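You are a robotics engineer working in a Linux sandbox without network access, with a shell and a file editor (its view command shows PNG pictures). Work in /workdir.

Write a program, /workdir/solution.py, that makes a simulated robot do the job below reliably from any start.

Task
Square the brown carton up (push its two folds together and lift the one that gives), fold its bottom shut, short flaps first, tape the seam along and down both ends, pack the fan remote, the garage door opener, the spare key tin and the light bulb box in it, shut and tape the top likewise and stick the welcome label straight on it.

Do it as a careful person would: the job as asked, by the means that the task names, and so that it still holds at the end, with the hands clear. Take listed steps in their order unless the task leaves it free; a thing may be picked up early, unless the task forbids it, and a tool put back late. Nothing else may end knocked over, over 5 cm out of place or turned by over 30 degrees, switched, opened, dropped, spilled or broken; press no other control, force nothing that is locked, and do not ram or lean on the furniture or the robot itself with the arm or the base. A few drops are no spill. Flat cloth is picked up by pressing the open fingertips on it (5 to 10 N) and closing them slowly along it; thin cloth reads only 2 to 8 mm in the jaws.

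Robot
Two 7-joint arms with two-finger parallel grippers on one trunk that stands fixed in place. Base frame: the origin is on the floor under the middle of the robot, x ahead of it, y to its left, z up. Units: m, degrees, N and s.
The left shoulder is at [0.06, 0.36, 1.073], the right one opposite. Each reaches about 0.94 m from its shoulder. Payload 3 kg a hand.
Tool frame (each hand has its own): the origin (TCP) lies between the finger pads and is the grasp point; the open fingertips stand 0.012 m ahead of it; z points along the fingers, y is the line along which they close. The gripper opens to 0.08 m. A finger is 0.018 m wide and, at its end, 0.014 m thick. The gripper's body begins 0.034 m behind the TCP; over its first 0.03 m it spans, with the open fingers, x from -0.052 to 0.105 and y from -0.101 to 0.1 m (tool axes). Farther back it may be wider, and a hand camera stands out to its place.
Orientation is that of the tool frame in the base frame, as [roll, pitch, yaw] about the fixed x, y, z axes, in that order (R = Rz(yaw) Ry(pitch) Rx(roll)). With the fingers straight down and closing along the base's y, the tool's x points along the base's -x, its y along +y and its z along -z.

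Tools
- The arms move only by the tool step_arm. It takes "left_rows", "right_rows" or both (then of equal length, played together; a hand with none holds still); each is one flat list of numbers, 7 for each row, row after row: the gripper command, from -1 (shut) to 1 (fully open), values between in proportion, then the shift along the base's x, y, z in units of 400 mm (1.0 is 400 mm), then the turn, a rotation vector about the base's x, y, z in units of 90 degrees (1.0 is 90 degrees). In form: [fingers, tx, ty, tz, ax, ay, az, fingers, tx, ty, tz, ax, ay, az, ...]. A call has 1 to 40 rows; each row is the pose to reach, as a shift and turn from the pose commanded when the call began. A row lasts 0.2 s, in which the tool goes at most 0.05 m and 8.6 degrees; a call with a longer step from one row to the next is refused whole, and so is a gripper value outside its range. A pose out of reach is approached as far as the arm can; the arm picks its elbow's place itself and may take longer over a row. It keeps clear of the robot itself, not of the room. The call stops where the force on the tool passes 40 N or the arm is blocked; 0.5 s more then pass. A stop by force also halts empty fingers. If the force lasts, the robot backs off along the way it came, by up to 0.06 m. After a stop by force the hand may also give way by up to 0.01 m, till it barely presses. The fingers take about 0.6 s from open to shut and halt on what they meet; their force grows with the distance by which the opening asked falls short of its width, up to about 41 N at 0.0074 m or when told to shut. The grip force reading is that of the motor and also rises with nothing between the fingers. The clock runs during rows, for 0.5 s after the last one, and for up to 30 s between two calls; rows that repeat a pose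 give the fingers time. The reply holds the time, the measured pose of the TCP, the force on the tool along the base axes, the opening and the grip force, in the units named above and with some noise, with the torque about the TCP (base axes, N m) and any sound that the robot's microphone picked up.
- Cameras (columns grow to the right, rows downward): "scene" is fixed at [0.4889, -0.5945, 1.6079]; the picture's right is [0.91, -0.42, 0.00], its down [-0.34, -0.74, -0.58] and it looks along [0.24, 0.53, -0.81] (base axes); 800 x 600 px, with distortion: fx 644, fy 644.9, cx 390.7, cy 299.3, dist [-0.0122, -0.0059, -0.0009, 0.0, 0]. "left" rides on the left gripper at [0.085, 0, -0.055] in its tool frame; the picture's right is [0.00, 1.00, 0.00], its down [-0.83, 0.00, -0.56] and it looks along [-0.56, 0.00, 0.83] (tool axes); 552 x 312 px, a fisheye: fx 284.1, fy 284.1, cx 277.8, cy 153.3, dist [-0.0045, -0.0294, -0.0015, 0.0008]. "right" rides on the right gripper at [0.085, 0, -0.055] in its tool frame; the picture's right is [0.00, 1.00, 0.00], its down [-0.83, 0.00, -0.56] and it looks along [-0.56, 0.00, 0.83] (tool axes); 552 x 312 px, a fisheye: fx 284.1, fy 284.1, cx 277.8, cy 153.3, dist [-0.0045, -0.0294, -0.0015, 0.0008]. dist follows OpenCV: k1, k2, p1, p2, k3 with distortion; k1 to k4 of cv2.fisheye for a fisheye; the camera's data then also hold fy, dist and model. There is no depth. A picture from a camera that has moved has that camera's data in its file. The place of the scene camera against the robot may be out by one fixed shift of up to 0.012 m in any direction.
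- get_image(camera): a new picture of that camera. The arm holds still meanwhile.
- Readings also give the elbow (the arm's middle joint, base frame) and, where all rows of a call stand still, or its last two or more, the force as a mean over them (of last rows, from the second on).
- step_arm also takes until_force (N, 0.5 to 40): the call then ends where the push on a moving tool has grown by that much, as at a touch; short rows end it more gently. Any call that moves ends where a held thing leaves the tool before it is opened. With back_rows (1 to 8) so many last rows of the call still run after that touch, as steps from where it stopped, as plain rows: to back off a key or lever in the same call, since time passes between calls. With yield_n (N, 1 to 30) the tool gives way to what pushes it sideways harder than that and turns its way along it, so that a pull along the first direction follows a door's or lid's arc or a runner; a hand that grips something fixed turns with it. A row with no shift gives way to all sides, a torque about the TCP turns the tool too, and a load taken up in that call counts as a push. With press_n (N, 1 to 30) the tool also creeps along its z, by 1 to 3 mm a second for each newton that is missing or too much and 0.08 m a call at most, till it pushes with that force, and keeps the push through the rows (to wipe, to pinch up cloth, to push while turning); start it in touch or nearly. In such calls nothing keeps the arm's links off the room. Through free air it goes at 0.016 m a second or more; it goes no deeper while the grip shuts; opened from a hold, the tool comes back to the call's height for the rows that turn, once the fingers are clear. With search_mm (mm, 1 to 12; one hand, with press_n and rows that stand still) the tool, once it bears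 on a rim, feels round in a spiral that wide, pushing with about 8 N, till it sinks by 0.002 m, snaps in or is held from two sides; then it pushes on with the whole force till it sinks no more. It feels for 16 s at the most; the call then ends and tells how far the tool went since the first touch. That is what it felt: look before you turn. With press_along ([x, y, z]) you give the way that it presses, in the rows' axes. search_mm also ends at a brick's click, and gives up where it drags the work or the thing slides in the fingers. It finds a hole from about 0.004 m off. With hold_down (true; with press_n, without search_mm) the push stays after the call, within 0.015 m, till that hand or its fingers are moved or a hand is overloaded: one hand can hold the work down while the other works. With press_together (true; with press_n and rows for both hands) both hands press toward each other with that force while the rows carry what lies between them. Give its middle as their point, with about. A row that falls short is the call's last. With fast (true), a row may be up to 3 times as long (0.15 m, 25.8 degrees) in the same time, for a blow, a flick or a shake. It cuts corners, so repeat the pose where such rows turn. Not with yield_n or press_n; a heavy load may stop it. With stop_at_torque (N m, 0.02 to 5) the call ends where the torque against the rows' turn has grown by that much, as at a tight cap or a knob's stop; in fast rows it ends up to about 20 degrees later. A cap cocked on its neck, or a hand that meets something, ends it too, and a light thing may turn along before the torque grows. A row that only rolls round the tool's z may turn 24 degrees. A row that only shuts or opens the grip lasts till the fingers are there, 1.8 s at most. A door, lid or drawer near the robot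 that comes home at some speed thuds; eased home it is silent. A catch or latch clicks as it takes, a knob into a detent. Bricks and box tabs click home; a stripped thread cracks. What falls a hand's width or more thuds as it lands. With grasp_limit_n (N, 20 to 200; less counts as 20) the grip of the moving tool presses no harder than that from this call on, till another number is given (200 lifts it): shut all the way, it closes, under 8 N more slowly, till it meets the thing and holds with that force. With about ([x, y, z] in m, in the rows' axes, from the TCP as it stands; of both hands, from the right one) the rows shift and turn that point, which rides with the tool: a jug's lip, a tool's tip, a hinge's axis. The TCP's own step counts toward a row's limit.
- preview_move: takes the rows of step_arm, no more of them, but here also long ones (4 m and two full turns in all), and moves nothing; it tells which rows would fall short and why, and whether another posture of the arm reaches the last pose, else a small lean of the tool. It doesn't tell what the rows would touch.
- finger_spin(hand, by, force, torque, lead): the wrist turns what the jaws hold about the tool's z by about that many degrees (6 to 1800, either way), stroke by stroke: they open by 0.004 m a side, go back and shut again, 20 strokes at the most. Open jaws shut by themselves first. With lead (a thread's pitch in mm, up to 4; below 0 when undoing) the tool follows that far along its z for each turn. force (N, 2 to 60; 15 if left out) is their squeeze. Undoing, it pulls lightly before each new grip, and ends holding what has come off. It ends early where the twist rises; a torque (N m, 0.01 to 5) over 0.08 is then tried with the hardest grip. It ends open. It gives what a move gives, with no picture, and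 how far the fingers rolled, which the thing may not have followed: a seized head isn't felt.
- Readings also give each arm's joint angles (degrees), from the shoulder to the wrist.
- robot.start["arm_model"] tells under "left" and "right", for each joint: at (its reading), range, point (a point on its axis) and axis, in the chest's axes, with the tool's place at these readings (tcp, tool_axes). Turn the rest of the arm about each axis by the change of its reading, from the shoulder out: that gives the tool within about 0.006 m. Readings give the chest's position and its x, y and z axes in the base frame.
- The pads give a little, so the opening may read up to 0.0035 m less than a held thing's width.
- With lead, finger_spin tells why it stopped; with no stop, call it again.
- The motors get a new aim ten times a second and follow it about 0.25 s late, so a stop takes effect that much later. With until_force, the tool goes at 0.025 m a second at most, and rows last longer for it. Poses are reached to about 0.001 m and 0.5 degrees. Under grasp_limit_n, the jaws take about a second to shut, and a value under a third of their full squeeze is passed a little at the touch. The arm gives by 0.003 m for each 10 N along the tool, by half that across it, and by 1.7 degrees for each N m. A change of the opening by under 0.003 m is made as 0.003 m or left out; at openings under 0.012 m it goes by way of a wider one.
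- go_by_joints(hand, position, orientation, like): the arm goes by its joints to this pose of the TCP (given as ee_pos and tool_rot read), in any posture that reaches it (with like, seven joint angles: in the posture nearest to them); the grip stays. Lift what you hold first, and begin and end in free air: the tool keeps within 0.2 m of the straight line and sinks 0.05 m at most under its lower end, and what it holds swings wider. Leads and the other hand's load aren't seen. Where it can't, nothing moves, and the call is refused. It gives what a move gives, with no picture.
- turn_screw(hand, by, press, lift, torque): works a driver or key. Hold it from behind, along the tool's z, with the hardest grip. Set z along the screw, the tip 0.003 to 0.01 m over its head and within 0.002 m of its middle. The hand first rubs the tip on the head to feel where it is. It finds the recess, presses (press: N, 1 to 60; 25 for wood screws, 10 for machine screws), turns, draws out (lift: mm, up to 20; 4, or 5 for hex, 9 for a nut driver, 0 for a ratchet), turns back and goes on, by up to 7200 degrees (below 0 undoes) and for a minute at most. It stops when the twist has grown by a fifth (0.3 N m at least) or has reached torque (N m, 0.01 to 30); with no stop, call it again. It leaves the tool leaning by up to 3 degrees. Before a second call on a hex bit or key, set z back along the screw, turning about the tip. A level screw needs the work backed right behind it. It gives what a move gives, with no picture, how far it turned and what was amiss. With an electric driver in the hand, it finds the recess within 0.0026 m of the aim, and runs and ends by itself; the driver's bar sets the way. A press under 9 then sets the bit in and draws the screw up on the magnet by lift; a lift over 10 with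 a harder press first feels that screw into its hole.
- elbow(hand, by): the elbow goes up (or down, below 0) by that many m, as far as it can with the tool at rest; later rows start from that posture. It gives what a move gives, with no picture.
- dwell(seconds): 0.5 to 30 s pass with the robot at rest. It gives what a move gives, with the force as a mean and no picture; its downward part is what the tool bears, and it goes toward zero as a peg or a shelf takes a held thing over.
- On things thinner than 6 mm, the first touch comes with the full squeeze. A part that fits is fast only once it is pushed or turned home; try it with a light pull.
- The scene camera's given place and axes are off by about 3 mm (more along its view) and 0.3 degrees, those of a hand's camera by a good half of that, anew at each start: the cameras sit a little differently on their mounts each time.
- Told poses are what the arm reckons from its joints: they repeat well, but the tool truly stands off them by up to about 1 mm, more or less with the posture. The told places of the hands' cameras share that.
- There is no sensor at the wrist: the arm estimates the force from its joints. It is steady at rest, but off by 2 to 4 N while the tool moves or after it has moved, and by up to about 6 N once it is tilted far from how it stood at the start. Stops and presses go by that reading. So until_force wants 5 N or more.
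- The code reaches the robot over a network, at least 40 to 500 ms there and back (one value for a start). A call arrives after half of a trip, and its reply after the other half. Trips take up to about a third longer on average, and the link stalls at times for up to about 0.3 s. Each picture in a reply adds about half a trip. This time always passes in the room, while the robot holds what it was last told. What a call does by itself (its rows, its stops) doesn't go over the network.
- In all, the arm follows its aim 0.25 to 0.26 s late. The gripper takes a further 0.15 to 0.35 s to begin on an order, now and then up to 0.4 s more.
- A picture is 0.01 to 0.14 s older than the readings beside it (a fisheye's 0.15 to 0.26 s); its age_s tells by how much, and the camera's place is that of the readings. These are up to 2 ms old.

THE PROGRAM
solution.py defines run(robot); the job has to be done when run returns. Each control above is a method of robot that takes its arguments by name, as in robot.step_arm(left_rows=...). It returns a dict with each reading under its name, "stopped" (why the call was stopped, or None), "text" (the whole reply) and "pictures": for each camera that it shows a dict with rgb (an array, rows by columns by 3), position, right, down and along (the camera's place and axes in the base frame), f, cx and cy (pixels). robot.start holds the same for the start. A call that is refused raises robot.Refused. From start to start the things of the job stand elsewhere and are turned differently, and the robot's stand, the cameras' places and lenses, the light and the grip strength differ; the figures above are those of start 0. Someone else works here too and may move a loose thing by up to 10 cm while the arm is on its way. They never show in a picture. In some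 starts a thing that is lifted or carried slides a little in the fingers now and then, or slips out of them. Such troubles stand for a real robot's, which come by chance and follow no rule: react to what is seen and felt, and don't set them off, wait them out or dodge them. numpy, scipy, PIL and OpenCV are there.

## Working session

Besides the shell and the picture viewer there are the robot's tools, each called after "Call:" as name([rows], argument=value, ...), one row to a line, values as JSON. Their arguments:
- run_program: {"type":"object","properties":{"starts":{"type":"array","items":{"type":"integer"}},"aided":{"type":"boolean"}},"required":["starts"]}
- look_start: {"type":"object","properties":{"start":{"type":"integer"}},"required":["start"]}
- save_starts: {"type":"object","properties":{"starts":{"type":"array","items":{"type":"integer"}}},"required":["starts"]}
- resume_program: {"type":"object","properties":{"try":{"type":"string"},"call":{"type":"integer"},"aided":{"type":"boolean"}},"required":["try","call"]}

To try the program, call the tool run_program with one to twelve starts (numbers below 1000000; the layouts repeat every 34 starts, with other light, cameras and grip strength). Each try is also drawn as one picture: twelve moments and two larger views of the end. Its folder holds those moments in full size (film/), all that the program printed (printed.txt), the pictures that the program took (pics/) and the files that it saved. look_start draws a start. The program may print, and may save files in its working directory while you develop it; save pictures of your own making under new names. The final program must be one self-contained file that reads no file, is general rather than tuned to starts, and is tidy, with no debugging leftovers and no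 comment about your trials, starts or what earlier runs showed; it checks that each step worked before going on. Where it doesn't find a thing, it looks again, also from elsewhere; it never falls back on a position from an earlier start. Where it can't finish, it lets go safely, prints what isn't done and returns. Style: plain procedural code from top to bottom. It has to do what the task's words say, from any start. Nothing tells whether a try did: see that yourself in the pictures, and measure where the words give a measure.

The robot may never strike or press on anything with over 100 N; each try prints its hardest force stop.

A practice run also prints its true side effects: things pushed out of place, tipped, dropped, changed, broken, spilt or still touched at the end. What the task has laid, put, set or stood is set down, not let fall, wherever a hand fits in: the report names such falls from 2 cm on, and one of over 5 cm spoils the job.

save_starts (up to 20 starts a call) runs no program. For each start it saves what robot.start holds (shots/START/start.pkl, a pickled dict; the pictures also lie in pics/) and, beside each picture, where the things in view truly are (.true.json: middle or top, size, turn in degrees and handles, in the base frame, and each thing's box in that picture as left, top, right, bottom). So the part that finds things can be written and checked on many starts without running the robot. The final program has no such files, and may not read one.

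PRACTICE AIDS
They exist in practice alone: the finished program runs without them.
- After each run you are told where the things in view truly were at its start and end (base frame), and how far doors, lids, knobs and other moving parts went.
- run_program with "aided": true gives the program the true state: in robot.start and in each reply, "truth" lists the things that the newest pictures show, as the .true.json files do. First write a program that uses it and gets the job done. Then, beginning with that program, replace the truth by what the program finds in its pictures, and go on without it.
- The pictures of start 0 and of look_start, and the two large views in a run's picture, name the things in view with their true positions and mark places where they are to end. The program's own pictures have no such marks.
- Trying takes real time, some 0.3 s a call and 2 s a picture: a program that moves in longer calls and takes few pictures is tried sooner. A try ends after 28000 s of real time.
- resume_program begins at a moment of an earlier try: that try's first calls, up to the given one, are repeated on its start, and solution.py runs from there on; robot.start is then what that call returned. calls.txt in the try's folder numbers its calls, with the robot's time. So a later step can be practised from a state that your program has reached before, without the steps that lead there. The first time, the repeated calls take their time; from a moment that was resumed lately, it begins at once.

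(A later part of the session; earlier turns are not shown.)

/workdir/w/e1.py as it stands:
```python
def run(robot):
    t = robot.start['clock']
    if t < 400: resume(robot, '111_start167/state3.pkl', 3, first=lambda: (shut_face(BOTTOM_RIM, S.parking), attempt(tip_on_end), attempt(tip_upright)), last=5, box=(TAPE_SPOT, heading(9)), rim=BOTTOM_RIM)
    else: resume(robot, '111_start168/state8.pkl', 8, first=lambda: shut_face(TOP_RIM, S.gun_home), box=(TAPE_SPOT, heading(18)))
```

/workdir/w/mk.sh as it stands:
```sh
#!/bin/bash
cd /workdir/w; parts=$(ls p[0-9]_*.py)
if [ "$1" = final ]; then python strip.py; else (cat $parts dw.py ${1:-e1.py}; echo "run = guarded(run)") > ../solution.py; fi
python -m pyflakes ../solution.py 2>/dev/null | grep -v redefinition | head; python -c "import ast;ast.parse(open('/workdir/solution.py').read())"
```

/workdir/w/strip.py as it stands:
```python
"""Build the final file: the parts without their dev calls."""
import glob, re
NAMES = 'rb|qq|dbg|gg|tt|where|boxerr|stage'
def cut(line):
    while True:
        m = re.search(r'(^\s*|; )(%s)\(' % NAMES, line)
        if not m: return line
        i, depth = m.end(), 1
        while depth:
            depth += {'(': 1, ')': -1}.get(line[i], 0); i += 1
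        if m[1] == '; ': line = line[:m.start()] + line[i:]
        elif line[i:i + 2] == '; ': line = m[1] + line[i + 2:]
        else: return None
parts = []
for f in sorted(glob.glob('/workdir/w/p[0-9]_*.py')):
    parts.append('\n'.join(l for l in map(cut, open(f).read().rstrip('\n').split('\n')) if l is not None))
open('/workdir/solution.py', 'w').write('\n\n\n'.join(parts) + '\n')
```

```bash
cd /workdir/runs; grep -v '^\s*$' 112_start167/printed.txt | grep -E 'feel|FAILED|GUN|=====|HEARD|TAPE|STOP|^set|^run' | cut -c1-170 | head -50;  echo; grep -v '^\s*$' 113_start168/printed.txt | grep -vE 'pic |carton \[|^run|rip' | cut -c1-170 | head -100
```

```text
===== 3 shutting and taping the bottom t311 call 0
   GUN taken centre [ 1.   0.5 11. ] handle [ -4.   0. -14.] ff 21.7 M [-0.34, -0.06, -0.15]  bbf=90.4 bw=89.8 fbf=90.4 ftf=0.7 lbf=91.1 ltf=0 lw=90.2 rbf=91.2 rw=90.2
   GUN poised centre [ 1.  -0.5 12. ] handle [ -4.   1. -17.] ff 22.5 M [-0.18, -0.32, -1.05]  bbf=90.4 bw=89.8 fbf=90.4 ftf=0.7 lbf=91.2 ltf=0 lw=90.2 rbf=91.2 rw=90.2
   HEARD t367 heard: rip
feel -0.0007 t367 |l [0.554, -0.247, 0.938] F[0.1, 0.9, 20.4] w0.0277 |r [0.748, -0.216, 1.061] F[0.9, -3.5, -2.5] w0.0239
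run t369 |r [0.758, -0.216, 1.073] F[-2.5, -5.5, -3.4] w0.0232
run t372 |r [0.778, -0.213, 1.058] F[-4.9, -6.7, -0.8] w0.022
   HEARD t374 heard: rip
run t374 |r [0.754, -0.217, 1.073] F[-1.2, -4.2, -3.2] w0.0232
   HEARD t376 heard: rip
run t376 |r [0.754, -0.217, 1.101] F[-1.3, -5.4, -1.6] w0.0232
run t379 |r [0.738, -0.22, 1.127] F[-4.0, -6.2, -1.7] w0.022
   HEARD t383 heard: rip
feel 0.0037 t383 |l [0.554, -0.247, 0.938] F[0.5, 1.3, 20.0] w0.0277 |r [0.738, -0.219, 1.122] F[-5.2, -6.2, 2.8] w0.022
   HEARD t385 heard: rip
run t385 |r [0.705, -0.224, 1.122] F[-3.3, -4.0, 8.3] w0.022
   HEARD t402 heard: rip, rip, rip, rip, rip
run t402 |r [0.477, -0.258, 1.121] F[-4.2, -4.1, 8.4] w0.022
run t412 |r [0.319, -0.281, 0.999] F[-5.5, -5.4, -0.7] w0.022
feel 0.0027 t416 |l [0.575, -0.172, 0.938] F[-3.3, 0.1, 26.0] w0.0395 |r [0.322, -0.281, 0.999] F[-6.2, -4.4, -1.6] w0.022
   HEARD t419 heard: rip
run t419 |r [0.326, -0.28, 0.971] F[-7.5, -4.8, -0.9] w0.022
   HEARD t422 heard: rip
run t422 |r [0.358, -0.275, 1.014] F[-8.1, -5.3, -3.7] w0.0224
run t425 |r [0.38, -0.272, 1.031] F[-7.6, -5.5, -1.6] w0.0224
   HEARD t426 heard: snap
run t426 |r [0.394, -0.27, 1.041] F[-8.8, -4.4, -1.3] w0.0224
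   GUN put centre [-4.  -0.5 14. ] handle [ -8.   0. -15.] ff 22.0 M [-0.31, 0.0, -0.19]  bbf=90.4 btf=1.2 bw=89.8 fbf=90.3 lbf=91.9 ltf=0 lw=90.2 rbf=91.7 rw=90.2
set t444 |r [0.62, -0.818, 0.769] F[-0.8, 0.5, 2.2] w0.06
TAPE [1. 1. 1.]
===== 4 packing the spare key tin t506 call 79
set t539 |l [0.639, -0.144, 0.758] F[-2.3, 0.0, -1.3] w0.0718
set t573 |r [0.6, -0.415, 0.781] F[-1.4, -1.4, 2.4] w0.0657
===== 5 packing the garage door opener t588 call 112
set t620 |l [0.63, -0.16, 0.757] F[-1.0, 0.0, -0.7] w0.0665
set t655 |r [0.596, -0.38, 0.781] F[-0.4, 1.5, 3.6] w0.0604

===== 8 shutting and taping the top t1432 call 0
BOX [ 0.5696 -0.3022] yaw 2.9 skew -0.4 err [ 1.4 -0.8] -0.1 true skew -0.6  btf=53.3 bw=90.6 ftf=48.4 ltf=90.3 lw=89.4 rtf=90.4
stage shut
  q [62, 31, -2, 107, 6, 19, -7]
  q [8, 37, -15, 90, 29, 70, -137]
TAPE [0.   0.   0.09]
   locate tape gun sure 0.00 [ 0.52 -0.94] -6.0 
   fallen tape gun [0.07 0.06 0.09 0.08 0.07 0.06 0.1 ] [ 0.468 -0.936] -162 (130, 6) 
   locate tape gun sure 0.00 [ 0.52 -0.94] -6.0 
   fallen tape gun [0.15 0.08 0.16 0.14 0.18 0.21 0.14] [ 0.472 -0.652] 96 (-130, 17) 
   locate tape gun sure 0.00 [ 0.52 -0.94] -6.0 
   fallen tape gun [0.07 0.08 0.13 0.05 0.11 0.08 0.08] [ 0.472 -0.828] -138 (-90, 21) 
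   locate tape gun sure 0.41 [ 0.8751 -0.156 ] 86.1 
   fallen tape gun [0.38 0.52 0.36 0.56 0.52 0.53 0.44] [ 0.87  -0.124] 108 (90, 7) 
   locate tape gun sure 0.23 [ 0.9023 -0.2635] -89.1 err [ 52.3 -13.5] 18.9 z0.789 tilt 90
   fallen tape gun [0.3  0.49 0.69 0.36 0.39 0.44 0.56] [ 0.85  -0.252] -108 (-90, 21) err [ 0. -2.] -0.0 z0.789 tilt 90
   locate tape gun sure 0.16 [ 0.8966 -0.2706] -91.8 err [ 46.6 -20.6] 16.2 z0.789 tilt 90
   fallen tape gun [0.29 0.5  0.7  0.34 0.32 0.44 0.56] [ 0.85  -0.252] -108 (-90, 21) err [ 0. -2.] -0.0 z0.789 tilt 90
BOX [ 0.5695 -0.3026] yaw 2.6 skew -0.9 err [ 1.4 -1.3] -0.4 true skew -0.6  btf=53.3 bw=90.6 ftf=48.4 ltf=90.3
DRAG [-0.0669  0.0743 -0.    ] 0 0.025 [ 0.3971 -0.1445 -0.9063]
   locate tape gun sure 0.99 [ 0.7895 -0.2094] -110.5 err [-0.5 -2.4] -0.5 z0.769 tilt 0
   locate tape gun sure 0.99 [ 0.7898 -0.2093] -110.6 err [-0.2 -2.3] -0.6 z0.769 tilt 0
BOX [ 0.5692 -0.3028] yaw 2.5 skew -0.9 err [ 1.1 -1.5] -0.5 true skew -0.6  btf=53.3 bw=90.6 ftf=48.4 ltf=90.3
DRAG [-0.07    0.1212  0.    ] 50 0 [-0.1983  0.1664 -0.9659]
   locate tape gun sure 0.94 [ 0.733 -0.089] -90.3 err [ 0. -2.] -0.3 z0.769 tilt 0
   locate tape gun sure 0.99 [ 0.7331 -0.0888] -90.5 err [ 0.1 -1.8] -0.5 z0.769 tilt 0
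BOX [ 0.5259 -0.2931] yaw 16.6 skew -0.8 err [ 1.3 -0.4] -0.4 true skew -0.6  btf=53.2 bw=90.6 ftf=48.4 ltf=90.1 lw=89.4 rtf=90.1
DRAG [-0.02    0.0346  0.    ] 50 0 [-0.  0. -1.]
   locate tape gun sure 0.99 [ 0.7217 -0.0558] -79.3 err [ 0.7 -1.8] -0.3 z0.769 tilt 0
BOX [ 0.5263 -0.2926] yaw 16.5 skew 0.4 err [1.7 0. ] -0.5 true skew -0.6  btf=53.2 ftf=48.4 ltf=90.1 lw=89.4
DRAG [0.   0.04 0.  ] 50 0 [-0.  0. -1.]
   locate tape gun sure 0.99 [ 0.7312 -0.015 ] -63.1 err [ 0.2 -2. ] -0.1 z0.769 tilt 0
BOX [ 0.525  -0.2931] yaw 16.6 skew -0.9 err [ 0.4 -0.4] -0.4 true skew -0.6  btf=53.2 ftf=48.4 ltf=90.1 lw=89.4
DRAG [-0.0346 -0.02    0.    ] 0 0 [-0.  0. -1.]
   locate tape gun sure 0.98 [ 0.6991 -0.0331] -63.6 err [ 0.1 -2.1] -0.6 z0.769 tilt 0
BOX [ 0.5247 -0.2933] yaw 16.7 skew -1.3 err [ 0.  -0.6] -0.3 true skew -0.6  btf=53.2 ftf=48.4 ltf=90.1 lw=89.4
   GUN taken centre [ 3.   0.5 10. ] handle [  0.  -1. -16.] ff 44.2 M [0.42, 0.17, -0.07]  bbf=90 btf=53.2 fbf=90 ftf=48.4 rbf=89.7 rtf=90.1 rw=89.4
   GUN put centre [ 3.   0.5 11. ] handle [ -2.   1. -15.] ff 43.5 M [0.23, 0.33, 0.01] 
set t1718 |r [0.62, -0.818, 0.77] F[-0.2, 0.6, 0.1] w0.06
   locate tape gun sure 1.00 [ 0.6579 -0.8009] 0.5 err [-2.1 -1.9] 0.5 z0.769 tilt 0
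BOX [ 0.5252 -0.2929] yaw 16.6 skew -0.7 err [ 0.6 -0.3] -0.4 true skew -0.6  btf=53.2 ftf=48.4 ltf=90.1 lw=89.4
  q [61, 34, -19, 128, 146, 64, 20] [-19, 55, -14, 85, 51, 111, 23]
rolled t1748 |l [0.599, -0.144, 0.829] F[-4.2, 10.9, 5.4] w0.0397 |r [0.628, -0.338, 0.828] F[4.0, -15.3, 1.3] w0.04
  q [53, 50, -21, 100, 129, 63, 37] [-9, 48, -9, 98, 66, 95, 29]
BOX [ 0.613  -0.2396] yaw 8.7 skew -0.7  btf=53.2 ftf=48.4 ltf=90.1
stage shut
  q [45, 29, 9, 111, -8, 18, 4]
  q [3, 46, -2, 73, 21, 74, -130]
TAPE [0.   0.   0.09]
   locate tape gun sure 1.00 [ 0.658  -0.8008] 0.5 err [-2.  -1.8] 0.5 z0.769 tilt 0
shut t1799 |l [0.552, -0.25, 0.86] F[0.6, 0.6, 19.7] w0.0284
   GUN taken centre [ 0.   1.5 11. ] handle [ -4.   1. -15.] ff 44.2 M [0.11, 0.22, 0.03]  bbf=90 btf=90.3 bw=90.5 ftf=90.3 lbf=89.7 ltf=90 lw=89.5 rtf=90.1
  q [54, 51, 1, 77, -48, 44, -85] [-40, 44, 19, 73, 48, 108, 57]
   GUN poised centre [ 0.  -0.5 11. ] handle [ -4.   0. -15.] ff 44.3 M [0.02, -0.03, -0.29]  bbf=90 btf=90.3 bw=90.5 ftf=90.3 lbf=89.7 ltf=90 lw=89.5 rtf=90.1
  q [54, 51, 1, 77, -48, 44, -85] [-19, 49, 25, 68, 54, 87, 67]
  q [54, 51, 1, 77, -48, 44, -85] [-19, 55, 24, 68, 53, 84, 62]
feel -0.0029 t1829 |l [0.552, -0.25, 0.86] F[-0.3, 1.3, 20.1] w0.0284 |r [0.763, -0.218, 0.981] F[6.4, -1.9, -2.5] w0.0219
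feel 0.0005 t1840 |l [0.552, -0.25, 0.86] F[0.2, 0.8, 19.9] w0.0284 |r [0.735, -0.22, 1.04] F[0.0, -2.0, 2.2] w0.0219
held t1852 |l [0.572, -0.173, 0.86] F[-7.4, 3.0, 25.7] w0.0403
  q [26, 43, 23, 100, 33, 14, -73] [-25, 35, 25, 92, 58, 84, 57]
  q [26, 43, 23, 100, 33, 14, -73] [-36, -3, 23, 142, 69, 90, 17]
  q [26, 44, 23, 100, 33, 14, -73] [-40, 3, 12, 166, 67, 88, -62]
feel -0.0027 t1873 |l [0.574, -0.174, 0.86] F[-3.6, 0.6, 24.7] w0.0403 |r [0.328, -0.282, 0.918] F[-6.8, -4.9, -1.4] w0.0219
  q [26, 44, 23, 99, 33, 14, -72] [-39, 11, 12, 162, 68, 85, -64]
   HEARD t1883 heard: snap
  q [27, 38, 21, 101, 31, 18, -68] [-21, 20, 7, 93, -3, 67, -13]
   HEARD t1894 heard: thud
   STOP stopped in row 5 (right hand): the held thing left the tool; the commanded pose is now the measured one
Letting go, as the tape gun has slipped out of the fingers.
FAILED Failed('the tape gun has slipped out of the fingers') ['tape:1412', 'put_gun:966', 'go:172', 'move:1765', 'move:163']
 t1894 |l [0.572, -0.174, 0.906] F[-1.2, -0.7, 3.1] w0.0404 |r [0.673, -0.527, 0.985] F[-1.2, -1.3, -0.8] w0.0
  q [27, 38, 21, 101, 31, 18, -68] [-23, 17, 8, 110, 1, 47, -23]
   locate tape gun sure 0.99 [ 0.6913 -0.5047] -35.8 err [-0.7 -1.7] -0.8 z0.769 tilt 0
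BOX [ 0.6162 -0.2389] yaw 9.1 skew -0.6  btf=90.1 ftf=90.3 ltf=90.5
   GUN taken centre [ 3.   0.5 11. ] handle [ -2.   0. -14.] ff 44.3 M [0.36, 0.19, -0.14]  bbf=90 btf=90.1 bw=90.5 lbf=89.8 ltf=90.5 lw=89.5 rbf=89.8 rtf=90.4
   GUN put centre [ 1.   1.5 12. ] handle [ -2.   0. -14.] ff 44.3 M [0.3, 0.28, -0.29]  bbf=90 btf=90.1 bw=90.5 lbf=89.8 ltf=90.5 lw=89.5 rbf=89.8 rtf=90.4
set t1940 |r [0.635, -0.521, 0.769] F[-0.2, 1.2, -0.5] w0.06
   locate tape gun sure 0.75 [ 0.6683 -0.4933] 17.5 err [-0.7 -2.3] 0.5 z0.769 tilt 0
BOX [ 0.6162 -0.2387] yaw 9.1 skew -0.6  btf=90.1 ftf=90.3 ltf=90.5
stage shut
  q [39, 30, 15, 111, -16, 18, 9]
  q [-7, 48, 14, 72, 9, 74, -124]
TAPE [1. 1. 1.]
===== 9 sticking the label on t1962 call 201
BOX [ 0.6163 -0.2385] yaw 9.1 skew -0.7  btf=90.1 ftf=90.3 ltf=90.5
   locate welcome label sure 0.22 [ 0.5474 -0.3486] 48.0 err [-286.6 -438.6] 45.0
   locate welcome label sure 1.17 [0.8357 0.0895] 2.6 err [ 1.7 -0.5] -0.4
  q [35, 35, -15, 103, -113, 17, 46] [-25, -26, 3, 129, 19, 75, -85]
in t1982 |l [0.792, 0.088, 0.832] F[-0.3, -0.8, 0.9] w0.0298
  q [28, 52, -12, 83, -110, 14, 42] [-25, -26, 3, 129, 19, 75, -85]
label? t1983 |l [0.792, 0.088, 0.832] F[1.3, -1.0, 3.7] w0.0004
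held t1995 |r [0.687, -0.3, 0.86] F[-9.4, -0.7, 26.0] w0.0396
  q [35, 30, -15, 104, -103, 15, 34] [-12, 36, 11, 102, 35, 56, -125]
  q [55, 40, -1, 86, -74, 51, 23] [-12, 36, 11, 102, 35, 56, -125]
laid t2007 |l [0.576, -0.204, 0.87] F[2.1, 2.8, 6.0] w0.0004 |r [0.688, -0.3, 0.86] F[-5.2, -1.3, 25.3] w0.0397
label? t2014 |l [0.531, -0.212, 0.958] F[1.2, -1.2, 1.7] w0.0
rub t2021 |l [0.644, -0.194, 0.861] F[-1.4, 0.8, 9.2] w0.0
rub t2028 |l [0.606, -0.2, 0.861] F[-0.7, -0.1, 9.4] w0.0
rub t2035 |l [0.569, -0.205, 0.861] F[-0.3, 0.5, 10.1] w0.0
BOX [ 0.6168 -0.2395] yaw 9.2 skew -0.6  btf=90.2 ftf=90.2 ltf=90.4
```

```bash
cd /workdir/w; echo > e1.py; ./mk.sh
```

```text
(no output)
```

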